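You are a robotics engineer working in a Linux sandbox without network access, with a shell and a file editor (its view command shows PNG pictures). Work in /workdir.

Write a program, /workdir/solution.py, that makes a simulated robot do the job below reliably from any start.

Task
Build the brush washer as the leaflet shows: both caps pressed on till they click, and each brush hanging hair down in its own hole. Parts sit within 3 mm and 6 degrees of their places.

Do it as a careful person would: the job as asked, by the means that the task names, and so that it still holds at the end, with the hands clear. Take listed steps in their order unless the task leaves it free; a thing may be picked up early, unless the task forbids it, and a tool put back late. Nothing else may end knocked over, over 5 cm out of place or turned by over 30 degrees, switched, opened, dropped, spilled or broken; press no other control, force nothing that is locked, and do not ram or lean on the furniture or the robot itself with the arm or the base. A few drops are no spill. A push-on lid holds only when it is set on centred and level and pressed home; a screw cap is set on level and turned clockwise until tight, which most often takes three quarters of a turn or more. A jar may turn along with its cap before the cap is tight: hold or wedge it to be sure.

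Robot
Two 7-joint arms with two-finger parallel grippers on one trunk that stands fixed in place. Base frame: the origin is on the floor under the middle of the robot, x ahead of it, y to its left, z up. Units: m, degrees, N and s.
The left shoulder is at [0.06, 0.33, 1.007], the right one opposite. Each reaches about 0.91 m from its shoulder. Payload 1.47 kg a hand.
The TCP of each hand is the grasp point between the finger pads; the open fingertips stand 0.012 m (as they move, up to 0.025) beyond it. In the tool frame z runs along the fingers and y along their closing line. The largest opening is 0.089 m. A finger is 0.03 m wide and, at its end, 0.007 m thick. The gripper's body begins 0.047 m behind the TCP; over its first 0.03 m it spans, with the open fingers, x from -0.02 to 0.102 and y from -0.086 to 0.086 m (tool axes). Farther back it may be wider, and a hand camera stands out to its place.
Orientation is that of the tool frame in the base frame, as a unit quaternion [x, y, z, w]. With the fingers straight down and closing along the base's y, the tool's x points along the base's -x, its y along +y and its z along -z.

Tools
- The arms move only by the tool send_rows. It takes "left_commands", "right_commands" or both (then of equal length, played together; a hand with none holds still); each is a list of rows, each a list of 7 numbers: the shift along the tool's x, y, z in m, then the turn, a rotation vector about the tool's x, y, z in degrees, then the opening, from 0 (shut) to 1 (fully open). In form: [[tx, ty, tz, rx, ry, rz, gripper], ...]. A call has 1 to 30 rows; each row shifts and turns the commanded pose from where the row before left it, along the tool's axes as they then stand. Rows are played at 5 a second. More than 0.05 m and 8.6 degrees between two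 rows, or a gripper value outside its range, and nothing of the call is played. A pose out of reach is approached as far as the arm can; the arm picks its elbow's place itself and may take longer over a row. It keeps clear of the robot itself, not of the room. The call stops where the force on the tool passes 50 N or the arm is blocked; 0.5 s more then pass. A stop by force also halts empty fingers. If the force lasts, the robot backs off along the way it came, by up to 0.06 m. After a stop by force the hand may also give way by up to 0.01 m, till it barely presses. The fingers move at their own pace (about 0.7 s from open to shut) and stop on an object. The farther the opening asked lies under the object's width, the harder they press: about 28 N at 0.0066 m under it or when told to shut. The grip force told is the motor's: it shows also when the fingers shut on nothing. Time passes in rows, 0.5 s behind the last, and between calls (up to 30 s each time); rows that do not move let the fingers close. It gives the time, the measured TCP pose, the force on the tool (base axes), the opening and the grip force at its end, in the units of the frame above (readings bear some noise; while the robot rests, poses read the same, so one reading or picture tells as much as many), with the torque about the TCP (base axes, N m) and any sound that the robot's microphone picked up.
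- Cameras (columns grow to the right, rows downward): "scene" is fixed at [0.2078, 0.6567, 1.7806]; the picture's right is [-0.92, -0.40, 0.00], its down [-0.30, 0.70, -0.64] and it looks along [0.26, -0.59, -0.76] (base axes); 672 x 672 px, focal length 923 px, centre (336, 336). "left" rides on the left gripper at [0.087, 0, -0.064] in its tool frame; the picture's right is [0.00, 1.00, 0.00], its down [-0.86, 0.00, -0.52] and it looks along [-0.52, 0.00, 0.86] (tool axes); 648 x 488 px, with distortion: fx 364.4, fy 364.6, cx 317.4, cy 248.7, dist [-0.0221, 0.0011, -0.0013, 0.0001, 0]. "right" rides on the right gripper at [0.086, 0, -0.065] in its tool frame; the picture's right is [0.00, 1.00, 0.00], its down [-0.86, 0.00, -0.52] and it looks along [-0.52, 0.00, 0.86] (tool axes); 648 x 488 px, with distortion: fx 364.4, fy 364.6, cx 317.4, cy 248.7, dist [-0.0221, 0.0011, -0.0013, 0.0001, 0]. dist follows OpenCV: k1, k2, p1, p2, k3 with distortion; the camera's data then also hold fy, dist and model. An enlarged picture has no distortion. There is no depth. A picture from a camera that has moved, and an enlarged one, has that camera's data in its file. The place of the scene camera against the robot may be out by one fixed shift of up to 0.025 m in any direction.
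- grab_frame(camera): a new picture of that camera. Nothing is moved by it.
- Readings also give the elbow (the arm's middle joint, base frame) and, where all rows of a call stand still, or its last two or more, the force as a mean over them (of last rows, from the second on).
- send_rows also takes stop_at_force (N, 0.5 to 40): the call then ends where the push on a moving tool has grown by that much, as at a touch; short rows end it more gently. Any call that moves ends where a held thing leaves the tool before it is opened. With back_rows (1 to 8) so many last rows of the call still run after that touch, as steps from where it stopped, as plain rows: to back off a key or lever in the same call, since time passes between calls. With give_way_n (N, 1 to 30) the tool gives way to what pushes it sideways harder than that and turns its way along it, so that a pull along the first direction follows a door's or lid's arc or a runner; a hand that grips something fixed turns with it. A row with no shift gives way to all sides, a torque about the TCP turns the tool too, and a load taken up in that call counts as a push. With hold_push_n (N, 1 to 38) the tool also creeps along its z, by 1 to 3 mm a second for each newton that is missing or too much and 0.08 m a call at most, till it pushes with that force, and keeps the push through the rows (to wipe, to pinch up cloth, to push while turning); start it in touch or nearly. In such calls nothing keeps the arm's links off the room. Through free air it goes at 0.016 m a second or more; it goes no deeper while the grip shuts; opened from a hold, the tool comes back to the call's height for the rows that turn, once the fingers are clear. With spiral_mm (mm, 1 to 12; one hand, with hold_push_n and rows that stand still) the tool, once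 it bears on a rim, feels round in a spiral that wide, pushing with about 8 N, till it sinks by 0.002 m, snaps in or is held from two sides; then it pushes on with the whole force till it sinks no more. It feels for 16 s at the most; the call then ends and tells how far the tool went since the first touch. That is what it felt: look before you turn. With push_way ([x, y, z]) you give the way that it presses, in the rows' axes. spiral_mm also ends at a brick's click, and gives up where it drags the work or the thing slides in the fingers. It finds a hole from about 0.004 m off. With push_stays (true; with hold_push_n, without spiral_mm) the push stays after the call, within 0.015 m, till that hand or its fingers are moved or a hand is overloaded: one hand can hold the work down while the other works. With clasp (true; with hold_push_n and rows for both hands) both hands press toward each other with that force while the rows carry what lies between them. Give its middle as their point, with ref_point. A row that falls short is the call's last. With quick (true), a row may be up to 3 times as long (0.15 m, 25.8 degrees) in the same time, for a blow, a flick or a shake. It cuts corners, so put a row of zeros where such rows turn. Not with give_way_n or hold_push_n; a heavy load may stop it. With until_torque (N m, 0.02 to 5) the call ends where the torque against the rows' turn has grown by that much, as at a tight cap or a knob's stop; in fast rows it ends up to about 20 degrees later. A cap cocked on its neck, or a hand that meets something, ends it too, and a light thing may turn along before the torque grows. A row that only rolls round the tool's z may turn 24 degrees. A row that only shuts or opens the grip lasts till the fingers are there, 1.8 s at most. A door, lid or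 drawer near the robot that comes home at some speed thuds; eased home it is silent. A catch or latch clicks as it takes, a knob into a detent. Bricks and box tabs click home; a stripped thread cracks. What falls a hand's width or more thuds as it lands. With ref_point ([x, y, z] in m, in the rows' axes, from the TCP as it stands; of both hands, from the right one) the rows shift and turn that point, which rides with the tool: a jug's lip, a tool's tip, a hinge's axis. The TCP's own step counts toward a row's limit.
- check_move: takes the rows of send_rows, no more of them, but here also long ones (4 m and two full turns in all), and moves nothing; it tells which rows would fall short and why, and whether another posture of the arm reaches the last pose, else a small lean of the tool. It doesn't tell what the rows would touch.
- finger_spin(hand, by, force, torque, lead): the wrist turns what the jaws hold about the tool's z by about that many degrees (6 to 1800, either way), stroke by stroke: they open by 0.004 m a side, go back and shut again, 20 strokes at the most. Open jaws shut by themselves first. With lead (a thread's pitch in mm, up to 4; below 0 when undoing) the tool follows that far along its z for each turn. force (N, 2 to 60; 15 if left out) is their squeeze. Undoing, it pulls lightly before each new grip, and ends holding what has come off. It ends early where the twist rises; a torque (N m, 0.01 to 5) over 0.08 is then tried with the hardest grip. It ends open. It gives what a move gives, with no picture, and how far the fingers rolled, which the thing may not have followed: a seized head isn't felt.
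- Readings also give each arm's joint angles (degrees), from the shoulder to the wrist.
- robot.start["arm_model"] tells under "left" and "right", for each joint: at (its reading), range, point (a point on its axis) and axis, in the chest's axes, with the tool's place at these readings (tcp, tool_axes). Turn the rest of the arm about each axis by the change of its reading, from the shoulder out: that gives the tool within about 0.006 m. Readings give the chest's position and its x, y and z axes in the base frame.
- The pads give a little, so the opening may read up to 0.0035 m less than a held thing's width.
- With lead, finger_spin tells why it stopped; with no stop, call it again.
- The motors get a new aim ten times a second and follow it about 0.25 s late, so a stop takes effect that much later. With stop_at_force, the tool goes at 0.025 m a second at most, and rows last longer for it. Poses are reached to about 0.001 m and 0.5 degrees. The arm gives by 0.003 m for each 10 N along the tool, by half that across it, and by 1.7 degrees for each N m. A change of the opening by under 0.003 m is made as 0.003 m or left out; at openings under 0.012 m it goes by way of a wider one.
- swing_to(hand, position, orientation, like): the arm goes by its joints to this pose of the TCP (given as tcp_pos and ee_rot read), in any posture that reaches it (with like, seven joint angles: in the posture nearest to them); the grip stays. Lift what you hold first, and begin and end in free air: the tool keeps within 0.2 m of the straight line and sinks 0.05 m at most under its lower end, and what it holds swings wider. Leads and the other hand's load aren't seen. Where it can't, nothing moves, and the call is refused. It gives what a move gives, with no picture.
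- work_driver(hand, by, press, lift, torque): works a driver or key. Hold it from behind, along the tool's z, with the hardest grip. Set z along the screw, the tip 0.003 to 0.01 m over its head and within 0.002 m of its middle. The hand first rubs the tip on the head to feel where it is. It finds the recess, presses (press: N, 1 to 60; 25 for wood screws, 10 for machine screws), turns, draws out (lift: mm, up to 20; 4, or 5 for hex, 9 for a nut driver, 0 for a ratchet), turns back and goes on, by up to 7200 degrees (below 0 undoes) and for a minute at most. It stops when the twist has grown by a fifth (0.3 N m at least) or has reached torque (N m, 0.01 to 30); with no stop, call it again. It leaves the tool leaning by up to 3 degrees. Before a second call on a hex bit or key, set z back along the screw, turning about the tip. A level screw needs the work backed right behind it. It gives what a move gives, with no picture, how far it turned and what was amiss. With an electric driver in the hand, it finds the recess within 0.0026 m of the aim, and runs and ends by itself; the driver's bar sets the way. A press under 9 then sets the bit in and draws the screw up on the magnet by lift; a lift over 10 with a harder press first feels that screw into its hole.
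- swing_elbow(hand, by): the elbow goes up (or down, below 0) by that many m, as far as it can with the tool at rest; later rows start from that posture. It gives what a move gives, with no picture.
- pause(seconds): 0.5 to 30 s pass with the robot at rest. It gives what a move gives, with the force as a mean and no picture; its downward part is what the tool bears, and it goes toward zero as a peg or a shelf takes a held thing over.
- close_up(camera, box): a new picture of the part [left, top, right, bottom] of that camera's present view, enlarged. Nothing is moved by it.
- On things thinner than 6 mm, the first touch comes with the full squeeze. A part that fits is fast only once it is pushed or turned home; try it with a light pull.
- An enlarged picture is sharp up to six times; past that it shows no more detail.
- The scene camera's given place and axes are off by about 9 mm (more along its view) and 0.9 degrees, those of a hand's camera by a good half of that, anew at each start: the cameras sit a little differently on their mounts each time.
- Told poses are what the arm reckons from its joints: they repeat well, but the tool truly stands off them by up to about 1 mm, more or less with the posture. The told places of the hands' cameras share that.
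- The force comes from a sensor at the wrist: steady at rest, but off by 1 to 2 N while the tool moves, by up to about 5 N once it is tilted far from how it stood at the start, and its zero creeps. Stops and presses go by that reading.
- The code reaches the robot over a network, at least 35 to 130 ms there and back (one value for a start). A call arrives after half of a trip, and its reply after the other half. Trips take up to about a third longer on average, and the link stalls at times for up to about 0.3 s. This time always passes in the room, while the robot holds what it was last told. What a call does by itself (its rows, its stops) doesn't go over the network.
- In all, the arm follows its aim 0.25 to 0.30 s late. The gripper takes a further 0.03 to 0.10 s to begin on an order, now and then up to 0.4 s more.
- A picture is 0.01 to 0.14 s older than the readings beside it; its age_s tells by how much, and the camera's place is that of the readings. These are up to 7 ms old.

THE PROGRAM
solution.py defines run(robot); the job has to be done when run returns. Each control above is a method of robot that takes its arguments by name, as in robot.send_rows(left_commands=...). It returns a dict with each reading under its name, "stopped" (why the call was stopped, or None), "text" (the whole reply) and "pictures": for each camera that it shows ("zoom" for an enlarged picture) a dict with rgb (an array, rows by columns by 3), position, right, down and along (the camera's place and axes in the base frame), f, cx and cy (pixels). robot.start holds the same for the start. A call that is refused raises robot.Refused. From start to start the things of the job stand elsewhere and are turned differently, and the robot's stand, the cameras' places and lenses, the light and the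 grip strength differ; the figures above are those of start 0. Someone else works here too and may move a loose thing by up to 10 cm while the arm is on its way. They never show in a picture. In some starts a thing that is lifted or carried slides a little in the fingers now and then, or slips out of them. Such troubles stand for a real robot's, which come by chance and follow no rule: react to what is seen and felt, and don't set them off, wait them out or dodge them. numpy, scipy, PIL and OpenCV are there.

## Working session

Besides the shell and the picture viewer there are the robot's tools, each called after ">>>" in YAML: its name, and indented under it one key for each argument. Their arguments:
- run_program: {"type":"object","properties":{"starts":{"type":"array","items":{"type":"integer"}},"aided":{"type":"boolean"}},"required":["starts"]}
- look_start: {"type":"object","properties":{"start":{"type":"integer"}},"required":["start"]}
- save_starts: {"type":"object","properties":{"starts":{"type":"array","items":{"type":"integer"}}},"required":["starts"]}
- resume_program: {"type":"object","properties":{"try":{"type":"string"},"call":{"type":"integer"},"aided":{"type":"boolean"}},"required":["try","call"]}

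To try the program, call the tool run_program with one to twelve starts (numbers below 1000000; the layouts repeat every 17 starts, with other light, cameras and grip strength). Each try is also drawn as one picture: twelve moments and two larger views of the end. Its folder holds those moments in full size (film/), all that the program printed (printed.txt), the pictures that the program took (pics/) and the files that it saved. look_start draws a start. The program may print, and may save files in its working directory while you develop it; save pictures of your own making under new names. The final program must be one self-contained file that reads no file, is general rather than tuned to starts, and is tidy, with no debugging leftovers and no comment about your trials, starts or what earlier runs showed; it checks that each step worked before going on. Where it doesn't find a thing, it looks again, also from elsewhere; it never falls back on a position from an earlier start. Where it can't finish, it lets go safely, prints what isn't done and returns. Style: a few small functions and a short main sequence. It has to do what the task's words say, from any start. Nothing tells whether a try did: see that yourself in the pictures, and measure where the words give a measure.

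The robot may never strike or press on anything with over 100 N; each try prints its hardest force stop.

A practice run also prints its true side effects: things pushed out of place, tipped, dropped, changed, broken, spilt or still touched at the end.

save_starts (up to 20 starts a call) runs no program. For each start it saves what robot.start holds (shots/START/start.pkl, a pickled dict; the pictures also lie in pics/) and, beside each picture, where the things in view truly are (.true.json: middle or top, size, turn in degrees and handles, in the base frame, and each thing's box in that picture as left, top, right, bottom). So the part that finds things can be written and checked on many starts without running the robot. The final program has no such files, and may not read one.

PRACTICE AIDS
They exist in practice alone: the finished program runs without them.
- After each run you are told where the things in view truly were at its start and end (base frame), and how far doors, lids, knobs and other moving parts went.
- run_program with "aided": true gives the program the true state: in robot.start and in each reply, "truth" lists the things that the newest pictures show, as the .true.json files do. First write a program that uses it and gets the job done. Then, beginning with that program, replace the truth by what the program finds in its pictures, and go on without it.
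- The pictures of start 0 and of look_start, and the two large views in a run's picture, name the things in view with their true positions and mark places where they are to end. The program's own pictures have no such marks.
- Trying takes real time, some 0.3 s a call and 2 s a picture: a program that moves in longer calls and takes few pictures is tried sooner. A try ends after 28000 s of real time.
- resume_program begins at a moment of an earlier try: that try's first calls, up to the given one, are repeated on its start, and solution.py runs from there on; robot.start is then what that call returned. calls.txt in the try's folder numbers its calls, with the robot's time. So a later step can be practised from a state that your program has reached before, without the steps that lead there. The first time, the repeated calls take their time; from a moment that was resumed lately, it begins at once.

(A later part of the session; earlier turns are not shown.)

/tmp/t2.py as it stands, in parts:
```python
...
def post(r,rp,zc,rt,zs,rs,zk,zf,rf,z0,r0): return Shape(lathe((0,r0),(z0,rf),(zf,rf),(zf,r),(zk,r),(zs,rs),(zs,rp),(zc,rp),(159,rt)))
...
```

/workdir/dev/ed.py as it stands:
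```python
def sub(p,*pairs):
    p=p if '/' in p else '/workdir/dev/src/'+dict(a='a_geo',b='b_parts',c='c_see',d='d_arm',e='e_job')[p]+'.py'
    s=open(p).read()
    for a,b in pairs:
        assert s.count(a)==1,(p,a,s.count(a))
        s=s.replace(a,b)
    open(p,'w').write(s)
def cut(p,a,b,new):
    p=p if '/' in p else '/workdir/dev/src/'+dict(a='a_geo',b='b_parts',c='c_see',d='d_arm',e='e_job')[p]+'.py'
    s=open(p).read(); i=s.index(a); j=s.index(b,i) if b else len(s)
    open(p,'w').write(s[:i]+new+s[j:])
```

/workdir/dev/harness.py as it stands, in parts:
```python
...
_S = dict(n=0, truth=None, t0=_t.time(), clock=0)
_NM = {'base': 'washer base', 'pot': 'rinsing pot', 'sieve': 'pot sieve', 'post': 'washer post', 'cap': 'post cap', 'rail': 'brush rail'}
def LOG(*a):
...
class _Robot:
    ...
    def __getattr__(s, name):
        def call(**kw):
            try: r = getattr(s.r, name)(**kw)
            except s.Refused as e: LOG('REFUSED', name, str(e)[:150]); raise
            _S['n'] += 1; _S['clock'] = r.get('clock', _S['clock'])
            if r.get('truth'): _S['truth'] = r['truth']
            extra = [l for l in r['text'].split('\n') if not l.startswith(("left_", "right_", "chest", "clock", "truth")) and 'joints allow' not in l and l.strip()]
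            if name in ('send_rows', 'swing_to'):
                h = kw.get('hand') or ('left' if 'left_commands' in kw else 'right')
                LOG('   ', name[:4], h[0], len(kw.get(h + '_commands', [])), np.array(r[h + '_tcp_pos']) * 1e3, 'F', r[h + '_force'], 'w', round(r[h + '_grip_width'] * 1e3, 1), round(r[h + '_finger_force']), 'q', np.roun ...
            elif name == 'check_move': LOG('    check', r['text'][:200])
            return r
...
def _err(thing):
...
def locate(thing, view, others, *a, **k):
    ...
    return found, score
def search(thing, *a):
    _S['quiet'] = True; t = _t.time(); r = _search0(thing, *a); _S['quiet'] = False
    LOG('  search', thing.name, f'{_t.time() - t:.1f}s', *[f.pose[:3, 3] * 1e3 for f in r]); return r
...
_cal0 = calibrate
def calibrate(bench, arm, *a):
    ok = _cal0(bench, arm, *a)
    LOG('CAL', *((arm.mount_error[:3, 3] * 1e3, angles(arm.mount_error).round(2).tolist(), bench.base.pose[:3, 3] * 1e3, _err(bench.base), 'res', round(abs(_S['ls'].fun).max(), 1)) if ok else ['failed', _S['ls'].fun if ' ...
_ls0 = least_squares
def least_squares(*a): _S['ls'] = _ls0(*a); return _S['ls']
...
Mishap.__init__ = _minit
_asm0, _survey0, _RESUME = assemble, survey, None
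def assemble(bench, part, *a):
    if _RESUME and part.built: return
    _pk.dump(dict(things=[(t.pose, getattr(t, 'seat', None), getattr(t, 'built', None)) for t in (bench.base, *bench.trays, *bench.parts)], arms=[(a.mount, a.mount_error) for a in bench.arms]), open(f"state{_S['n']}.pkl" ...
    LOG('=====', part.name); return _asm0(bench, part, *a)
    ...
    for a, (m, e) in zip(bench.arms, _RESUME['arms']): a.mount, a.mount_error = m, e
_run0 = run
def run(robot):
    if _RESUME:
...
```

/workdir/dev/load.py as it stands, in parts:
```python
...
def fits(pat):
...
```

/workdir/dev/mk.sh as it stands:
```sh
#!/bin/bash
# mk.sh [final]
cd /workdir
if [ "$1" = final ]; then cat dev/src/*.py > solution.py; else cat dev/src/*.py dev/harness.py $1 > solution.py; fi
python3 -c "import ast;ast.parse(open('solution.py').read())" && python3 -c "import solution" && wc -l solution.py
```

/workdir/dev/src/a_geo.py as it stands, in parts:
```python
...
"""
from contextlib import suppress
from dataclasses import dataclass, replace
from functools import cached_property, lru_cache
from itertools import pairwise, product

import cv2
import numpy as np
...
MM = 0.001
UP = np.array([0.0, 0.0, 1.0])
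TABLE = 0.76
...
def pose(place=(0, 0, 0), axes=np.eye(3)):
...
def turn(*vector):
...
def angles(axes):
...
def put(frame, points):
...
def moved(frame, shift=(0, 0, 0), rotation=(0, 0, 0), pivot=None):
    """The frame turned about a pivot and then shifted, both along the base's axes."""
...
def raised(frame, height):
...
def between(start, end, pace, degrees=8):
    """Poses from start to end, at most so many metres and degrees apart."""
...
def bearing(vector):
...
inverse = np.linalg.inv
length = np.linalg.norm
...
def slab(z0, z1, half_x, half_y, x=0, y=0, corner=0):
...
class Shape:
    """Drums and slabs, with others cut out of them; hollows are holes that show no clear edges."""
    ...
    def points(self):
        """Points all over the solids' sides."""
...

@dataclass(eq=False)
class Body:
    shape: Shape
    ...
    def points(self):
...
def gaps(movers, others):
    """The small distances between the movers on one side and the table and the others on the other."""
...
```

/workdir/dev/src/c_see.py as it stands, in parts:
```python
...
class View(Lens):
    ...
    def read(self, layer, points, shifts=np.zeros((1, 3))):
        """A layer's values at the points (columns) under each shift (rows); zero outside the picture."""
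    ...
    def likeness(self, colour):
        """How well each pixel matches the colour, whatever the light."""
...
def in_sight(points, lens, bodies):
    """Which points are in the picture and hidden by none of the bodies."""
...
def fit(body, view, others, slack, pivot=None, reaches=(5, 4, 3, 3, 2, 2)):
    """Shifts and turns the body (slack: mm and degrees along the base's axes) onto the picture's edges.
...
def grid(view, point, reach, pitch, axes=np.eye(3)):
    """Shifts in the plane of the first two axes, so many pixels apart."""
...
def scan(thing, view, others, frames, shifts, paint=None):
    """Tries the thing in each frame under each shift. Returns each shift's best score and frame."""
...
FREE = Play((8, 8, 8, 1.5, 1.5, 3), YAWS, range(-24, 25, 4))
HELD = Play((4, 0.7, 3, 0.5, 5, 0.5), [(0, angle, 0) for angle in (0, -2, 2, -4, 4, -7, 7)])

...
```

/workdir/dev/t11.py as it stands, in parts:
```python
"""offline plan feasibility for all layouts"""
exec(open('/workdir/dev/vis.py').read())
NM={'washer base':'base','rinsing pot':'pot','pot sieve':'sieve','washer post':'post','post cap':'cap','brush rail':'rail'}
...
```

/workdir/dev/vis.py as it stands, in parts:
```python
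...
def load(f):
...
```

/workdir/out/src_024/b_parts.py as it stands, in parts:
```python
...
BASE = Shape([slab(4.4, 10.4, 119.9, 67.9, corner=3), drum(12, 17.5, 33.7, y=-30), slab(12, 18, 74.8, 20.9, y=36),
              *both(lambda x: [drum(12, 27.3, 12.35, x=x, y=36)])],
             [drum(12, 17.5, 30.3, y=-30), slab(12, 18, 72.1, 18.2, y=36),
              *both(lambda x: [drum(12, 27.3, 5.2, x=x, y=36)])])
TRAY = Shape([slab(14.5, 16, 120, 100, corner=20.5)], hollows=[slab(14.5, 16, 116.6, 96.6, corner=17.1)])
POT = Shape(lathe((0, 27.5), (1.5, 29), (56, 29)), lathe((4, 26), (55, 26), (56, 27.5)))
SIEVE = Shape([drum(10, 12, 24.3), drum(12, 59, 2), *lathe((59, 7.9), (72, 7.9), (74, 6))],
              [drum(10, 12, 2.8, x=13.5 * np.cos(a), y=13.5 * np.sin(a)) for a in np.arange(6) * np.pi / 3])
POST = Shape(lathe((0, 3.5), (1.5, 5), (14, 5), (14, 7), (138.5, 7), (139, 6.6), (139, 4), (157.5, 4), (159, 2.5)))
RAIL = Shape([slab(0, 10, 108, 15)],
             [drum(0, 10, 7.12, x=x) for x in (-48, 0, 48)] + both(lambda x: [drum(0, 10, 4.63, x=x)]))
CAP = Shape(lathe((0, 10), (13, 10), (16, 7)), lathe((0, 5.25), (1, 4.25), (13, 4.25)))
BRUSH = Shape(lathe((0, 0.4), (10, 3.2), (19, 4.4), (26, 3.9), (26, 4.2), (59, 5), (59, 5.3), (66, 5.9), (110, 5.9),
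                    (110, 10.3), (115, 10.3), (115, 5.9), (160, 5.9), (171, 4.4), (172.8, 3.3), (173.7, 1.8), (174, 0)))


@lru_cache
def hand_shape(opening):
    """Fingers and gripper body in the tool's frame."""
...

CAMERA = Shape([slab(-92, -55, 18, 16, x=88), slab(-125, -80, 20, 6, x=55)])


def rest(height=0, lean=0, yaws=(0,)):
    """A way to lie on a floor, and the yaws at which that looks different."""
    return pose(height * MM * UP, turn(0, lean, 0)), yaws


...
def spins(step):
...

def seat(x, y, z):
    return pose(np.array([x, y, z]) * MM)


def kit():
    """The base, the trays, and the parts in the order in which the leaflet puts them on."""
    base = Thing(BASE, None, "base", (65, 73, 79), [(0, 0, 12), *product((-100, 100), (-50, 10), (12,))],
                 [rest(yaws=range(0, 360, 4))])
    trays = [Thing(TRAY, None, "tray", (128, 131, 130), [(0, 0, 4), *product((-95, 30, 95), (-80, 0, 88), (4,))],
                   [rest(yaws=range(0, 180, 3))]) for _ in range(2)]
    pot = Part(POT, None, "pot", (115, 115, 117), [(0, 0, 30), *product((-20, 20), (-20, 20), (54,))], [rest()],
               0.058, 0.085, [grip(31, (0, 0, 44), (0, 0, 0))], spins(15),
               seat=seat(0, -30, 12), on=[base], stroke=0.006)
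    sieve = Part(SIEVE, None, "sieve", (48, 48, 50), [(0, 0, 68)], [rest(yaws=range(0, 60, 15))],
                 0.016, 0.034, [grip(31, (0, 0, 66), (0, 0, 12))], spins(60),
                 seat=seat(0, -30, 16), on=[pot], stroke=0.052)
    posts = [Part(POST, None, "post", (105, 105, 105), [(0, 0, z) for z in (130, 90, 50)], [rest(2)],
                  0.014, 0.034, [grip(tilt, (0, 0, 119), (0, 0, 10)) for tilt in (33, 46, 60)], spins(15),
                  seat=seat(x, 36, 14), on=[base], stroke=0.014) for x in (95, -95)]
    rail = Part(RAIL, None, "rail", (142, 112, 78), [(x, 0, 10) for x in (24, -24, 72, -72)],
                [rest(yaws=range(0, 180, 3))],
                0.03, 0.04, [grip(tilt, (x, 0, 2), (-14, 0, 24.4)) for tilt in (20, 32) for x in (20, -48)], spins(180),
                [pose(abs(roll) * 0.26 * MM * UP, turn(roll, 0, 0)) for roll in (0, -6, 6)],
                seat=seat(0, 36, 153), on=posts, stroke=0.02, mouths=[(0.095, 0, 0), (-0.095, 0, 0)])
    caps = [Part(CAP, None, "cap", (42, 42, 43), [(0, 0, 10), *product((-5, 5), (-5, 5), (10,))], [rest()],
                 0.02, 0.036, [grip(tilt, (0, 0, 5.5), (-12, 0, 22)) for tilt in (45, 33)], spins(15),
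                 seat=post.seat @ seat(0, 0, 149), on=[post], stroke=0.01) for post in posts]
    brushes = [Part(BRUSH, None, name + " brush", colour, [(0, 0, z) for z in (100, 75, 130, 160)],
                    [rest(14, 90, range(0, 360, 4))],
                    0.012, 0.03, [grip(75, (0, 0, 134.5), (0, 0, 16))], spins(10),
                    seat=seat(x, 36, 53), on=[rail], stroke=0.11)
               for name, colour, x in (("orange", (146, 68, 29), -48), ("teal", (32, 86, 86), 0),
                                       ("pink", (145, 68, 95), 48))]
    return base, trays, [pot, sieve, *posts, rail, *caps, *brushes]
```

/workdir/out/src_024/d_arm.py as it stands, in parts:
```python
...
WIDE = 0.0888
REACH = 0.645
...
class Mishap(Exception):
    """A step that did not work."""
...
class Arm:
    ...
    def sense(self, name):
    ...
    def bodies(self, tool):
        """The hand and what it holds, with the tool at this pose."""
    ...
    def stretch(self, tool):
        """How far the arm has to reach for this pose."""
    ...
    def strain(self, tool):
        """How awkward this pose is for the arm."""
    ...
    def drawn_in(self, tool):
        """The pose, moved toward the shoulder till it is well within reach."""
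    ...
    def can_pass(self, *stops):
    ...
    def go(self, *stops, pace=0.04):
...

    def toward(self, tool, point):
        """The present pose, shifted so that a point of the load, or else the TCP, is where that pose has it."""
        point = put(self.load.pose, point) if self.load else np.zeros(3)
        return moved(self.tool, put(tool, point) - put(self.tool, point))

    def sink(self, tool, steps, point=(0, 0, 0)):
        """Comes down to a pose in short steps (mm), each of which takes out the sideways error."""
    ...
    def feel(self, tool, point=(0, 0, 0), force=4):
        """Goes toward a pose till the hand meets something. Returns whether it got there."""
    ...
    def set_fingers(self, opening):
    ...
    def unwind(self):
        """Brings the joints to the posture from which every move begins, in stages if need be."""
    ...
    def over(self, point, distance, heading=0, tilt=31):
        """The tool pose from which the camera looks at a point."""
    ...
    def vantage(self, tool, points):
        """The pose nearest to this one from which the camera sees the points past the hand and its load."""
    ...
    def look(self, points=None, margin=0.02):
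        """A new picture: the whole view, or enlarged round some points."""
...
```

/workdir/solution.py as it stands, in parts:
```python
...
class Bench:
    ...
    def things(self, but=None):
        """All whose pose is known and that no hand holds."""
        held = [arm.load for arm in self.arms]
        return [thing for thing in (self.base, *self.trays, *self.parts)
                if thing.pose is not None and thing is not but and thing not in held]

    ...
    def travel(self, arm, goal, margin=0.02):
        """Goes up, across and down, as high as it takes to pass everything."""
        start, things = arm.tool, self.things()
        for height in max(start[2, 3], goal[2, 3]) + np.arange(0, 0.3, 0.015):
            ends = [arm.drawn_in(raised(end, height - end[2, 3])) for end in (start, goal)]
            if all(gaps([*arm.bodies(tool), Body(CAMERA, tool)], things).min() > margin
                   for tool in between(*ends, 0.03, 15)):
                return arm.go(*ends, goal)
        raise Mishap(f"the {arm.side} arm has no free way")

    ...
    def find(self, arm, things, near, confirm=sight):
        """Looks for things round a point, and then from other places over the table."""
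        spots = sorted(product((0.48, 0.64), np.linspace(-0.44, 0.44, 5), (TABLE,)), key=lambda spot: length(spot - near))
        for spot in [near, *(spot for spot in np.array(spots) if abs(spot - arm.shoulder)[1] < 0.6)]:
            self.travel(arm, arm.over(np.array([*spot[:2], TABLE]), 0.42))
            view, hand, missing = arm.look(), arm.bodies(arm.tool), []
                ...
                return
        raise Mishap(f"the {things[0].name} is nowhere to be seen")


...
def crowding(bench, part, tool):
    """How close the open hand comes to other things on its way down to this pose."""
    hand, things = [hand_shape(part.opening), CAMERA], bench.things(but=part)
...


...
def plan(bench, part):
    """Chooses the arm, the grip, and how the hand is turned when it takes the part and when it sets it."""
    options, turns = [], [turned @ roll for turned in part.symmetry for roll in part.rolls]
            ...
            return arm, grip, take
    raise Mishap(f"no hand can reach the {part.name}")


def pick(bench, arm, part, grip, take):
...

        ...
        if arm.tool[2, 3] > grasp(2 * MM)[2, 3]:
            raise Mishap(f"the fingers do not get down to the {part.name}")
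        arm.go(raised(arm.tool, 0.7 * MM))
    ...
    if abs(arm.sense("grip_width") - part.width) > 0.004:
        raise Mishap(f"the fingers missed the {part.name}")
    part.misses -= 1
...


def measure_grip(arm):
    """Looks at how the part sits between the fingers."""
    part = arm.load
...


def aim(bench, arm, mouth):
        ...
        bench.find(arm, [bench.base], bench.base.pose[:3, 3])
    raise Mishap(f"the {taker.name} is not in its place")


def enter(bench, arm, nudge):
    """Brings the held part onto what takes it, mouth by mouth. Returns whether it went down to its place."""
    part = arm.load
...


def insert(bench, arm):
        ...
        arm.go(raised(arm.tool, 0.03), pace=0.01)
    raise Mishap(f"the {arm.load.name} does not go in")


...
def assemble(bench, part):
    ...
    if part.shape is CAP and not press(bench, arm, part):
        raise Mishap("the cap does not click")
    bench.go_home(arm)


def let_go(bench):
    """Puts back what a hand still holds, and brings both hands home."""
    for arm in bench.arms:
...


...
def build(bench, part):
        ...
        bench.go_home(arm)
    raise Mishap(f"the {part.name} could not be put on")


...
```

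```bash
cd /workdir/dev && cat > /tmp/e1.py <<'E'
import sys; sys.path.insert(0,'/workdir/dev')
from ed import *
cut('b','@dataclass(eq=False)\nclass Thing',None,'''def seat(x, y, z):
    return pose(np.array([x, y, z]) * MM)


@dataclass(eq=False)
class Thing(Body):
    name: str = ""
    colour: tuple = ()
    painted: tuple = ()         # own points that show this colour
    rests: tuple = ()           # as it is laid out, and then as it may end after a fall
    seat: np.ndarray = field(default_factory=pose)  # its place in the base's frame
    built: bool = False
    mishaps: int = 0

    @property
    def spots(self):
        return put(self.pose, np.array(self.painted) * MM)


@dataclass(eq=False)
class Part(Thing):
    width: float = 0            # between the shut fingers
    opening: float = 0          # of the fingers on the way to it and away
    grips: tuple = ()
    symmetry: tuple = ()        # turns that leave it the same
    rolls: tuple = (pose(),)    # what the shutting fingers may do to it
    on: tuple = ()              # the things that take it
    stroke: float = 0           # from first meeting them to its place
    mouths: tuple = ((0, 0, 0),)  # own points that meet them
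    origin: np.ndarray = None   # where it was taken from


def kit():
    """The base, the trays, and the parts in the order in which the leaflet puts them on."""
    base = Thing(BASE, name="base", colour=(65, 73, 79), rests=[rest(yaws=ALL_ROUND)],
                 painted=[(0, 0, 12), *product((-100, 100), (-50, 10), (12,))])
    trays = [Thing(TRAY, name="tray", colour=(128, 131, 130), rests=[rest(yaws=range(0, 180, 3))],
                   painted=[(0, 0, 4), *product((-95, 30, 95), (-80, 0, 88), (4,))]) for _ in range(2)]
    pot = Part(POT, name="pot", colour=(115, 115, 117), painted=[(0, 0, 30), *product((-20, 20), (-20, 20), (54,))],
               rests=[rest(), rest(29, 90, ALL_ROUND)], symmetry=spins(15), width=0.058, opening=0.085,
               grips=[grip(31, (0, 0, 44), (0, 0, 0)), grip(75, (0, 0, 40), (0, 0, 0))],
               seat=seat(0, -30, 12), on=[base], stroke=0.006)
    sieve = Part(SIEVE, name="sieve", colour=(48, 48, 50), painted=[(0, 0, 68)],
                 rests=[rest(yaws=range(0, 60, 15)), rest(26.6, 105.3, ALL_ROUND)], symmetry=spins(60),
                 width=0.016, opening=0.034, grips=[grip(31, (0, 0, 66), (0, 0, 12)), grip(85, (0, 0, 66), (0, 0, 22))],
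                 seat=seat(0, -30, 16), on=[pot], stroke=0.052)
    posts = [Part(POST, name="post", colour=(105, 105, 105), painted=[(0, 0, z) for z in (130, 90, 50)],
                  rests=[rest(2), rest(7, 90, ALL_ROUND)], symmetry=spins(15), width=0.014, opening=0.034,
                  grips=[grip(tilt, (0, 0, 119), (0, 0, z)) for tilt, z in ((33, 10), (46, 10), (60, 10), (80, 21.5))],
                  seat=seat(x, 36, 14), on=[base], stroke=0.014) for x in (95, -95)]
    rail = Part(RAIL, name="rail", colour=(142, 112, 78), painted=[(x, 0, 10) for x in (24, -24, 72, -72)],
                rests=[rest(yaws=range(0, 180, 3))], symmetry=spins(180), width=0.03, opening=0.04,
                grips=[grip(tilt, (x, 0, 2), (-14, 0, 24.4)) for tilt in (20, 32) for x in (20, -48)],
                rolls=[pose(abs(roll) * 0.26 * MM * UP, turn(roll, 0, 0)) for roll in (0, -6, 6)],
                seat=seat(0, 36, 153), on=posts, stroke=0.02, mouths=[(0.095, 0, 0), (-0.095, 0, 0)])
    caps = [Part(CAP, name="cap", colour=(42, 42, 43), painted=[(0, 0, 10), *product((-5, 5), (-5, 5), (10,))],
                 rests=[rest(), rest(10, 90, ALL_ROUND)], symmetry=spins(15), width=0.02, opening=0.036,
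                 grips=[grip(tilt, (0, 0, 5.5), (-12, 0, 22)) for tilt in (45, 33, 80)],
                 seat=post.seat @ seat(0, 0, 149), on=[post], stroke=0.01) for post in posts]
    colours = {"orange": (146, 68, 29), "teal": (32, 86, 86), "pink": (145, 68, 95)}
    brushes = [Part(BRUSH, name=f"{name} brush", colour=colours[name], painted=[(0, 0, z) for z in (100, 75, 130, 160)],
                    rests=[rest(height, lean, ALL_ROUND) for height, lean in ((14, 90), (3.2, 86.3), (21.5, 95.6))],
                    symmetry=spins(10), width=0.012, opening=0.03,
                    grips=[grip(tilt, (0, 0, 134), (0, 0, z)) for tilt, z in ((75, 16), (80, 21))],
                    seat=seat(x, 36, 53), on=[rail], stroke=0.11) for name, x in zip(colours, (-48, 0, 48))]
    return base, trays, [pot, sieve, *posts, rail, *caps, *brushes]
''')
sub('b',('''CAMERA = Shape([slab(-92, -55, 18, 16, x=88), slab(-125, -80, 20, 6, x=55)])


def rest''','''def rest'''),('''(173.7, 1.8), (174, 0)))
''','''(173.7, 1.8), (174, 0)))
CAMERA = Shape([slab(-92, -55, 18, 16, x=88), slab(-125, -80, 20, 6, x=55)])
ALL_ROUND = range(0, 360, 4)
'''))
sub('a',('import dataclass, replace','import dataclass, field, replace'))
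sub('c',('(0, -2, 2, -4, 4, -7, 7)])','(0, -2, 2, -4, 4, -7, 7)], (0, -3, 3, -6, 6))'))
cut('c','def search(',None,'''def search(thing, view, others, middle, floor):
    """Looks for a resting thing round a point of the table. Returns the likely finds, the best first."""
    finds, paint = [], view.likeness(thing.colour)
    for frame, yaws in thing.rests if thing.mishaps else thing.rests[:1]:
        trial = replace(thing, pose=moved(frame, (*(middle - replace(thing, pose=frame).spots[0])[:2], TABLE + 3 * MM)))
        pivot = trial.spots[0]
        shifts = grid(view, pivot, 0.2, 2)
        shifts = shifts[(length(shifts, axis=1) < 0.2) & (view.read(paint, pivot[None], shifts)[:, 0] > 0.5)]
        frames = [moved(trial.pose, 0, (0, 0, yaw), pivot) for yaw in yaws]
        scores, frames = scan(trial, view, [], frames, shifts, paint)
        for _ in range(6 if len(shifts) else 0):
            best = scores.argmax()
            lift = floor(pivot + shifts[best]) - TABLE - 3 * MM
            guess = replace(thing, pose=moved(frames[best], shifts[best] + lift * UP))
            if in_sight(guess.spots, view, others).mean() > 0.5:
                finds.append(locate(guess, view, others, reach=5 * MM))
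            scores[length(shifts - shifts[best], axis=1) < 0.015] = 0
    return [find for find, score in sorted(finds, key=lambda find: -find[1]) if score > 0.2][:6]
''')
E
python3 /tmp/e1.py
cat > src/e_job.py <<'E'


# ---------------------------------------------------------------- the bench: what is where, and the way there

STILL_THERE, FOUND, SURE = 0.28, 0.4, 0.7
OUTLOOKS = np.array(list(product((0.48, 0.64), np.linspace(-0.44, 0.44, 5), (TABLE,))))


class Bench:
    def __init__(self, robot):
        self.arms = [Arm(robot, "left"), Arm(robot, "right")]
        self.base, self.trays, self.parts = kit()
        self.troubles = Mishap, robot.Refused

    def things(self, but=None):
        """All whose pose is known and that no hand holds."""
        held = [arm.load for arm in self.arms]
        return [thing for thing in (self.base, *self.trays, *self.parts)
                if thing.pose is not None and thing is not but and thing not in held]

    def floor(self, point):
        decks = [(self.base, 12 * MM)] + [(tray, 4 * MM) for tray in self.trays]
        return TABLE + max([0] + [deck for thing, deck in decks if thing.pose is not None
                                  and (abs(put(inverse(thing.pose), point)) < thing.shape.points.max(0))[:2].all()])

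    def update(self, thing, frame):
        if thing is self.base:
            for part in self.parts:
                if part.built:
                    part.pose = frame @ inverse(thing.pose) @ part.pose
        thing.pose = frame

    def place(self, thing):
        return self.base.pose @ thing.seat

    def nearest_arm(self, point):
        return min(self.arms, key=lambda arm: length(arm.shoulder - point))

    def travel(self, arm, goal, margin=0.02):
        """Goes up, across and down, as high as it takes to pass everything."""
        start, things = arm.tool, self.things()
        for height in max(start[2, 3], goal[2, 3]) + np.arange(0, 0.3, 0.015):
            ends = [arm.drawn_in(raised(end, height - end[2, 3])) for end in (start, goal)]
            if all(gaps([*arm.bodies(tool), Body(CAMERA, tool)], things).min() > margin
                   for tool in between(*ends, 0.03, 15)):
                return arm.go(*ends, goal)
        raise Mishap(f"the {arm.side} arm has no free way")

    def go_home(self, arm):
        self.travel(arm, arm.home)
        arm.unwind()

    def sight(self, arm, thing, points=None):
        """Takes a close look at a thing, and at the base if it is built onto that. Returns whether it is there."""
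        view = arm.look(thing.points if points is None else points)
        for each in (self.base, thing) if thing.built else (thing,):
            guess = replace(each, pose=self.place(each)) if each.built else each
            others = arm.bodies(arm.tool) + self.things(but=each)
            found, score = locate(guess, view, others, 0.006 if thing.built else 0.012)
            if score > STILL_THERE:
                self.update(each, found.pose)
        return score > STILL_THERE

    def examine(self, arm, thing, guess):
        """Takes a close look at what may be the thing. Returns it as seen, and how well it fits."""
        return locate(guess, arm.look(guess.points), arm.bodies(arm.tool) + self.things(but=thing))

    def identify(self, arm, thing, guesses, examine):
        """Takes the best of the guesses for the thing. Returns whether that is good enough."""
        best, top = None, FOUND
        for guess in guesses:
            found, score = examine(self, arm, thing, guess)
            if score > top:
                best, top = found, score
            if top > SURE:
                break
        if best:
            self.update(thing, best.pose)
        return bool(best)

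    def find(self, arm, things, near, examine=examine):
        """Looks for things round a point, and then from other places over the table."""
        outlooks = OUTLOOKS[abs(OUTLOOKS - arm.shoulder)[:, 1] < 0.6]
        for spot in [np.array([*near[:2], TABLE]), *sorted(outlooks, key=lambda spot: length(spot - near))]:
            self.travel(arm, arm.over(spot, 0.42))
            view, hand, missing = arm.look(), arm.bodies(arm.tool), []
            for thing in things:
                floor = self.floor if isinstance(thing, Part) else lambda point: TABLE
                guesses = search(thing, view, hand + self.things(but=thing), spot, floor)
                if not self.identify(arm, thing, guesses, examine):
                    missing.append(thing)
            things = missing
            if not things:
                return
        raise Mishap(f"the {things[0].name} is nowhere to be seen")


def calibrate(bench, arm, base, guess):
    """Works out how the camera sits on the hand, from views of the base. Returns that, and whether they agree."""
    seen = []
    for distance, heading, tilt in ((0.32, 0, 31), (0.32, 40, 40), (0.32, -40, 40), (0.23, 0, 31)):
        bench.travel(arm, arm.over(guess.pose[:3, 3], distance, heading, tilt))
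        view = arm.look(guess.points, 0.03)
        found, score = locate(guess, view, arm.bodies(arm.tool), 0.02, FREE)
        if score < STILL_THERE:
            return guess, False
        fit(found, view, arm.bodies(arm.tool), FREE.slack)
        seen.append((view.camera @ inverse(arm.mount_error), inverse(view.camera) @ found.pose))

    def solution(x):
        return pose(x[:3] * MM, turn(*x[3:6])), pose((*x[6:8] * MM, TABLE), turn(0, 0, x[8]))

    def misfit(x):
        error, true = solution(x)
        misses = [inverse(true) @ camera @ error @ relative for camera, relative in seen]
        return np.r_[x[:3] / (4, 4, 8), x[3:6] / 0.5,
                     np.ravel([np.r_[miss[:3, 3] / (0.5 * MM), angles(miss) / (0.2, 0.2, 0.12)] for miss in misses])]

    best = least_squares(misfit, np.r_[np.zeros(6), guess.pose[:2, 3] / MM, bearing(guess.pose[:, 0])])
    if abs(best.fun).max() > 6:
        return guess, False
    arm.mount_error, frame = solution(best.x)
    return replace(base, pose=frame), True


def survey(bench):
    """Calibrates both hand cameras and finds the base, the trays and the parts."""
    for arm in bench.arms:
        arm.unwind()
    for arm, tray, side in zip(bench.arms, bench.trays, (1, -1)):
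        middle = OUTLOOKS.mean(0) if bench.base.pose is None else bench.base.pose[:3, 3]
        bench.find(arm, [bench.base], middle, calibrate)
        bench.find(arm, [tray], bench.base.pose[:3, 3] + (0, 0.26 * side, 0))
        bench.find(arm, [part for part in bench.parts if (part.shape in (RAIL, BRUSH)) == (side < 0)], tray.pose[:3, 3])
        bench.go_home(arm)


# ---------------------------------------------------------------- moving a part

def crowding(bench, part, tool):
    """How close the open hand comes to other things on its way down to this pose."""
    hand, things = [hand_shape(part.opening), CAMERA], bench.things(but=part)
    near = np.concatenate([gaps([Body(shape, raised(tool, up)) for shape in hand], things) for up in (0, 0.025)])
    return np.exp(-near.clip(-0.01) / (3 * MM)).sum() / 10 + 100 * (near.min() < -1 * MM)


def easiest(bench, arm, part, grip, frame, turns, above):
    """Cost, turn and tool pose of the best ways to hold a part in this frame."""
    tools = [frame @ turned @ inverse(grip) for turned in turns]
    costs = [(max(arm.strain(tool), arm.strain(raised(tool, above))), index) for index, tool in enumerate(tools)
             if max(arm.stretch(tool), arm.stretch(raised(tool, above))) < REACH and tool[2, 2] < 0.1]
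    return [(cost + crowding(bench, part, tools[index]), turns[index], tools[index])
            for cost, index in sorted(costs)[:6] if cost < 40]


def plan(bench, part):
    """Chooses the arm, the grip, and how the hand is turned when it takes the part and when it sets it."""
    options, turns = [], [turned @ roll for turned in part.symmetry for roll in part.rolls]
    for arm, (rank, grip) in product(bench.arms, enumerate(part.grips)):
        takes = easiest(bench, arm, part, grip, part.pose, turns, 0.02)
        sets = easiest(bench, arm, part, grip, bench.place(part), part.symmetry, part.stroke + 0.005) if takes else []
        for (taking, take, start), (setting, put_on, goal) in product(takes, sets):
            cost = taking + setting + rank + (length(angles(goal @ inverse(start))) / 70) ** 2
            options.append((cost, arm, grip, take, put_on, start, goal))
    options = sorted((option for option in options if option[0] < 100), key=itemgetter(0))[:12]
    tried = part.mishaps // 2
    for _, arm, grip, take, put_on, start, goal in options[tried:] + options[:tried]:
        high = [arm.drawn_in(raised(tool, 0.1)) for tool in (start, goal)]
        if arm.can_pass(high[0], start, *high, goal):
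            part.seat = part.seat @ put_on
            return arm, grip, take
    raise Mishap(f"no hand can reach the {part.name}")


def pick(bench, arm, part, grip, take):
    """Looks at the part twice on the way down, grips it and lifts it off."""
    def grasp(height=0):
        return raised(part.pose @ take @ inverse(grip), height)

    bench.travel(arm, arm.drawn_in(grasp(0.1)))
    bench.expect(arm, part)
    arm.opening = part.opening
    arm.go(arm.drawn_in(grasp(0.07)), grasp(0.03))
    bench.expect(arm, part)
    arm.go(grasp(0.024))
    arm.sink(grasp(), [18])
    if not arm.feel(grasp()):
        if arm.tool[2, 3] > grasp(2 * MM)[2, 3]:
            raise Mishap(f"the fingers do not get down to the {part.name}")
        arm.lift(0.7 * MM)
    arm.set_fingers(0)
    if abs(arm.sense("grip_width") - part.width) > 0.004:
        raise Mishap(f"the fingers missed the {part.name}")
    held = inverse(arm.tool) @ grasp() @ grip
    part.origin, arm.load = arm.tool @ held, part
    part.pose = moved(held, (0, -put(held, put(inverse(grip), (0, 0, 0.01)))[1], 0))
    arm.lift(0.02, pace=0.015)


def measure_grip(arm):
    """Looks at how the part sits between the fingers."""
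    part = arm.load
    view = arm.look(arm.bodies(arm.tool)[1].points, 0.01)
    view.camera = inverse(arm.tool) @ view.camera
    found, score = locate(part, view, arm.bodies(pose())[:1], 6 * MM, HELD)
    if score > STILL_THERE:
        part.pose = found.pose


def aim(bench, arm, mouth):
    """Looks at what takes this point of the held part. Returns where the two have to meet."""
    part = arm.load
    for _ in range(2):
        frame = raised(bench.place(part), part.stroke)
        point = put(frame, mouth)
        taker = min(part.on, key=lambda thing: length(thing.pose[:2, 3] - point[:2]))
        ring = np.array([put(turned, (part.shape.points[:, 1].max() + 0.006, 0, 0)) for turned in spins(45)])
        bench.travel(arm, arm.vantage(raised(frame, 0.025) @ inverse(part.pose), np.vstack([point, point + ring])))
        if bench.sight(arm, taker, point + ring * (1 if taker.shape is POST else 2)):
            return put(taker.pose @ inverse(taker.seat) @ raised(part.seat, part.stroke), mouth)
        bench.find(arm, [bench.base], bench.base.pose[:3, 3])
    raise Mishap(f"the {taker.name} is not in its place")


def enter(bench, arm, nudge):
    """Brings the held part onto what takes it, mouth by mouth. Returns whether it went down to its place."""
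    part = arm.load
    targets = [aim(bench, arm, mouth) + nudge for mouth in part.mouths]
    measure_grip(arm)
    place = bench.place(part)
    tipped = place @ pose(axes=turn(0, 3 * np.sign(part.mouths[0][0]), 0))
    for mouth, target in zip(part.mouths, targets):
        tool = moved(tipped, target - put(tipped, mouth)) @ inverse(part.pose)
        if mouth is part.mouths[0]:
            bench.travel(arm, raised(tool, 0.012), margin=0.005)
        arm.sink(tool, (8, 5, 2) if mouth is part.mouths[0] else (3, 2), mouth)
        if not arm.feel(raised(tool, -min(0.006, part.stroke / 2)), mouth):
            return False
    tool = raised(tool, -part.stroke) if part.shape is BRUSH else moved(place, nudge) @ inverse(part.pose)
    if part.on[0] is not bench.base:
        arm.go(raised(tool, arm.tool[2, 3] - tool[2, 3]))
    doubt = max(0.004, part.stroke / 12)
    arm.feel(raised(tool, -doubt))
    return arm.tool[2, 3] - tool[2, 3] < doubt


def insert(bench, arm):
    for nudge in ((0, 0), (0, 0), (1.3, 0), (-1.3, 0), (0, 1.3), (0, -1.3)):
        if enter(bench, arm, np.array([*nudge, 0]) * MM):
            return
        arm.lift(0.03, pace=0.01)
    raise Mishap(f"the {arm.load.name} does not go in")


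def release(arm):
    part, arm.load = arm.load, None
    part.pose = arm.tool @ part.pose
    arm.set_fingers(part.opening)
    arm.go(raised(arm.tool, 0.02), arm.drawn_in(raised(arm.tool, 0.075)))
    arm.set_fingers(WIDE)


def put_on(bench, part):
    arm, grip, take = plan(bench, part)
    pick(bench, arm, part, grip, take)
    insert(bench, arm)
    release(arm)
    part.built = True
    bench.expect(arm, part)
    bench.go_home(arm)


# ---------------------------------------------------------------- the caps

POKES = [grip(tilt, (0, 0, 16), (-15, 0, 25)) for tilt in (33, 45)]


def hover(bench, cap):
    """Looks at a cap from just above it. Returns the arm, and its pose with the shut fingertips on the cap."""
    ways = [(cost, arm, tool) for arm, poke in product(bench.arms, POKES)
            for cost, _, tool in easiest(bench, arm, cap, poke, cap.pose, cap.symmetry, 0.06)]
    if not ways:
        raise Mishap("no hand can reach the cap")
    _, arm, tool = min(ways, key=itemgetter(0))
    guess = cap.pose[:3, 3]
    bench.travel(arm, raised(tool, 0.06))
    bench.expect(arm, cap)
    return arm, moved(tool, cap.pose[:3, 3] - guess)


@contextmanager
def touching(arm, tool):
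    """Sets the shut fingertips lightly on a cap, and afterwards takes them straight off."""
    arm.set_fingers(0)
    arm.go(raised(tool, 0.02))
    arm.sink(tool, [10])
    arm.feel(raised(tool, -0.004))
    yield
    for _ in range(8):
        if arm.sense("force")[2] > 4:
            arm.lift(min(arm.sense("force")[2] / 1200, 0.012))
    arm.lift(0.06)
    arm.set_fingers(WIDE)


def press_home(bench, cap):
    """Pushes on a cap, harder and harder, till it clicks."""
    arm, tool = hover(bench, cap)
    with touching(arm, tool):
        for _ in range(16):
            arm.lift(-0.004)
            clicked = "snap" in arm.reading["text"] or "click" in arm.reading["text"]
            if clicked or arm.sense("force")[2] > 42:
                break
    if not clicked:
        raise Mishap("the cap does not click")
    bench.go_home(arm)


def centre(bench, cap):
    """Draws a cap over its socket if the post leans. Returns whether it was there already."""
    arm, tool = hover(bench, cap)
    shift = bench.place(cap)[:3, 3] - cap.pose[:3, 3]
    if length(shift) > 1.3 * MM:
        with touching(arm, tool):
            pressed = raised(arm.tool, -0.004)
            arm.go(pressed, moved(pressed, shift), moved(pressed, shift), moved(pressed, shift + 0.006 * UP))
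    bench.go_home(arm)
    return length(shift) <= 1.3 * MM


def straighten(bench):
    """Takes the play out of the posts, so that rail, caps and brushes sit over their places."""
    for _ in range(4):
        if all([centre(bench, part) for part in bench.parts if part.shape is CAP]):
            return


# ---------------------------------------------------------------- the job

def put_back(bench, arm):
    tool = arm.load.origin @ inverse(arm.load.pose)
    bench.travel(arm, raised(tool, 0.03), margin=0.005)
    arm.sink(tool, (24, 20))
    arm.feel(tool)


def let_go(bench):
    """Puts back what a hand still holds, and brings both hands home."""
    for arm in bench.arms:
        with suppress(*bench.troubles):
            if arm.load:
                put_back(bench, arm)
        with suppress(*bench.troubles):
            if arm.load:
                release(arm)
            if length(arm.tool[:3, 3] - arm.home[:3, 3]) > 0.01:
                arm.set_fingers(min(max(arm.opening, arm.sense("grip_width") + 0.01), WIDE))
                arm.lift(max(1 - arm.tool[2, 3], 0))
                arm.set_fingers(WIDE)
                bench.go_home(arm)


def in_place(bench, arm, part):
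    """Looks at the part's place. Returns whether it is there."""
    bench.travel(arm, arm.over(put(bench.place(part), (0, 0, 0.03)), 0.33, tilt=50))
    part.built, part.pose = True, bench.place(part)
    part.built = bench.sight(arm, part)
    return part.built


def relocate(bench, part):
    """Finds out where a part is after a mishap: in its place, or somewhere round where it was last."""
    near = part.pose[:3, 3]
    arm = bench.nearest_arm(near)
    if length((near - bench.place(part)[:3, 3])[:2]) > 0.06 or not in_place(bench, arm, part):
        part.pose = None
        bench.find(arm, [part], near)
    bench.go_home(arm)


def build(bench, part):
    for part.mishaps in range(6):
        if part.mishaps:
            relocate(bench, part)
        try:
            if not part.built:
                put_on(bench, part)
            return press_home(bench, part) if part.shape is CAP else None
        except bench.troubles as trouble:
            print(f"Trying again: {trouble}.")
            let_go(bench)
    part.built = False
    raise Mishap(f"the {part.name} could not be put on")


def inspect(bench):
    """Takes a last look at every part."""
    arm = bench.nearest_arm(bench.base.pose[:3, 3])
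    if not all([in_place(bench, arm, part) for part in bench.parts]):
        raise Mishap("not every part is seen in its place")
    bench.go_home(arm)


def run(robot):
    bench = Bench(robot)
    try:
        survey(bench)
        for part in bench.parts:
            build(bench, part)
        straighten(bench)
        inspect(bench)
    except bench.troubles as trouble:
        print(f"Stopped: {trouble}. Not done:", [part.name for part in bench.parts if not part.built])
        let_go(bench)
E
cat > /tmp/e1.py <<'E'
import sys; sys.path.insert(0,'/workdir/dev')
from ed import *
sub('e',('''    def examine(self''','''    def expect(self, arm, thing):
        if not self.sight(arm, thing):
            raise Mishap(f"the {thing.name} is not where it should be")

    def examine(self'''))
sub('d',('''    def toward(self''','''    def lift(self, height, pace=0.04):
        goal = raised(self.tool, height)
        self.go(self.drawn_in(goal) if height > 0.04 else goal, pace=pace)

    def toward(self'''))
sub('a',('from contextlib import suppress','from contextlib import contextmanager, suppress'),('from itertools import pairwise, product\n','from itertools import pairwise, product\nfrom operator import itemgetter\n'))
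sub('/workdir/dev/harness.py',('''    ok = _cal0(bench, arm, *a)
''','''    f, ok = _cal0(bench, arm, *a)
'''),("bench.base.pose[:3, 3] * 1e3, _err(bench.base), 'res'","_err(f), 'res'"),("else ''])); return ok","else ''])); return f, ok"),
("_asm0, _survey0, _RESUME = assemble, survey, None\ndef assemble(bench, part, *a):\n    if _RESUME and part.built: return\n","_asm0, _survey0, _RESUME = build, survey, None\ndef build(bench, part, *a):\n    if _RESUME and part.built: return\n"),
("_run0 = run\n",'''_str0, _ins0 = straighten, inspect
def _final(bench, label):
    r = bench.arms[0].robot.grab_frame(camera='scene'); T = r.get('truth'); out = []
    if not T: return
    t = next(t for t in T if t['name'] == 'washer base'); B = bench.base.pose.copy(); B[:2, 3] = t['centre'][:2]
    for p in bench.parts:
        c = put(B @ p.seat, (0, 0, {'pot': 56, 'sieve': 74, 'post': 159, 'cap': 16, 'rail': 10}.get(p.name, 174) * MM / 2)); C = [t for t in T if t['name'].endswith(_NM.get(p.name, p.name))]
        out.append(p.name[:3] + (f"{min(length(t['centre'] - c) for t in C) * 1e3:.1f}" if C else '?'))
    LOG('FINAL', label, *out)
def straighten(bench):
    _pk.dump(dict(things=[(t.pose, t.seat, t.built) for t in (bench.base, *bench.trays, *bench.parts)], arms=[(a.mount, a.mount_error) for a in bench.arms]), open(f"state{_S['n']}.pkl", 'wb'))
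    _final(bench, 'before'); _str0(bench); _final(bench, 'after ')
_cen0 = centre
def centre(bench, cap):
    r = _cen0(bench, cap); LOG('CENTRE', (cap.pose - bench.place(cap))[:2, 3] * 1e3); return r
_run0 = run
'''))
E
python3 /tmp/e1.py; ./mk.sh; sed -i 's/if t\[.tilt.\]/&/' t13.py; cat t11.py | head -30
```

```text
1188 solution.py
"""offline plan feasibility for all layouts"""
exec(open('/workdir/dev/vis.py').read())
NM={'washer base':'base','rinsing pot':'pot','pot sieve':'sieve','washer post':'post','post cap':'cap','brush rail':'rail'}
def world(s):
    st=pickle.load(open(f'/workdir/shots/{s}/start.pkl','rb'))
    class R: start=st
    bench=Bench(R); T=json.load(open(f'/workdir/shots/{s}/pics/000_scene.true.json')); T=T if isinstance(T,list) else T['things']
    for t in T:
        n=NM.get(t['name'],t['name'])
        for th in (bench.base,*bench.parts):
            if th.name==n and th.pose is None: th.pose=tpose(t); break
    return bench
Arm.can_pass=lambda s,*a:True
if __name__=='__main__':
  for s in (map(int,sys.argv[1:]) if sys.argv[1:] else range(17)):
    bench=world(s); out=[]
    if any(p.pose is None for p in bench.parts): print(s,'missing',[p.name for p in bench.parts if p.pose is None])
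    rail=bench.parts[4]; pot=bench.parts[0]
    if rail.pose is not None:
        y=bearing(rail.pose[:,0]); bench.trays[1].pose=pose((*put(rail.pose,(0,-.065,0))[:2],TABLE),turn(0,0,y))
    if pot.pose is not None:
        y=bearing(pot.pose[:,0]); bench.trays[0].pose=pose((*put(pot.pose,(.061,.041,0))[:2],TABLE),turn(0,0,y))
    for part in bench.parts:
        if part.pose is not None:
            try:
                arm,gr,take=plan(bench,part)[:3]; A,B=part.pose@take@inverse(gr),bench.place(part)@inverse(gr)
                out.append(f"{part.name[:4]} {arm.side[0]}{[i for i,g in enumerate(part.grips) if g is gr][0]} {arm.stretch(A):.2f}/{arm.stretch(B):.2f} c{crowding(bench,part,A):.0f}/{crowding(bench,part,B):.0f}".replace('0.','.'))
            except Mishap as m: out.append('**'+str(m))
        part.built,part.pose=True,bench.place(part)
    print(s,'|'.join(out),flush=True)
```

```bash
cd /workdir/dev && sed -i 's/(0, 0, 0.03)), 0.33, tilt=50/(0, 0, 0.03)), 0.38, tilt=50/' src/e_job.py && ./mk.sh && time python3 t11.py 0 10 13
```

```text
1188 solution.pyTraceback (most recent call last):
  File "/workdir/dev/t11.py", line 16, in <module>
    bench=world(s); out=[]
  File "/workdir/dev/t11.py", line 7, in world
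    bench=Bench(R); T=json.load(open(f'/workdir/shots/{s}/pics/000_scene.true.json')); T=T if isinstance(T,list) else T['things']
  File "/workdir/dev/src/e_job.py", line 13, in __init__
    self.troubles = Mishap, robot.Refused
                            ^^^^^^^^^^^^^
AttributeError: type object 'R' has no attribute 'Refused'

real	0m0.486s
user	0m0.598s
sys	0m0.060s
```

```bash
cd /workdir/dev && sed -i 's/class R: start=st/class R: start=st; Refused=KeyError/' t11.py && time python3 t11.py 0 10 13
```

```text
0 pot l0 .32/.46 c0/0|siev l0 .33/.46 c0/2|post l0 .40/.57 c0/0|post l0 .40/.47 c0/0|rail r0 .53/.58 c3/0|cap r0 .53/.39 c2/0|cap l0 .34/.44 c2/0|oran r0 .45/.41 c3/0|teal r0 .49/.40 c3/0|pink r1 .40/.37 c2/0
10 pot l0 .33/.40 c0/0|siev l0 .34/.40 c0/2|post l0 .41/.50 c0/0|post l0 .41/.41 c0/0|rail r0 .54/.53 c3/0|cap l0 .41/.47 c3/1|cap l0 .36/.38 c3/0|oran r0 .46/.38 c3/0|teal r0 .50/.35 c3/0|pink r1 .41/.32 c2/0
13 pot r0 .59/.34 c0/0|siev l0 .28/.37 c0/2|post l0 .35/.48 c0/0|post l0 .35/.38 c0/0|rail r0 .48/.50 c3/0|cap l0 .35/.45 c2/1|cap l0 .30/.35 c3/0|oran r0 .40/.34 c3/0|teal r0 .45/.32 c3/0|pink r1 .36/.28 c2/0
real	0m21.529s
user	0m21.611s
sys	0m0.086s
```

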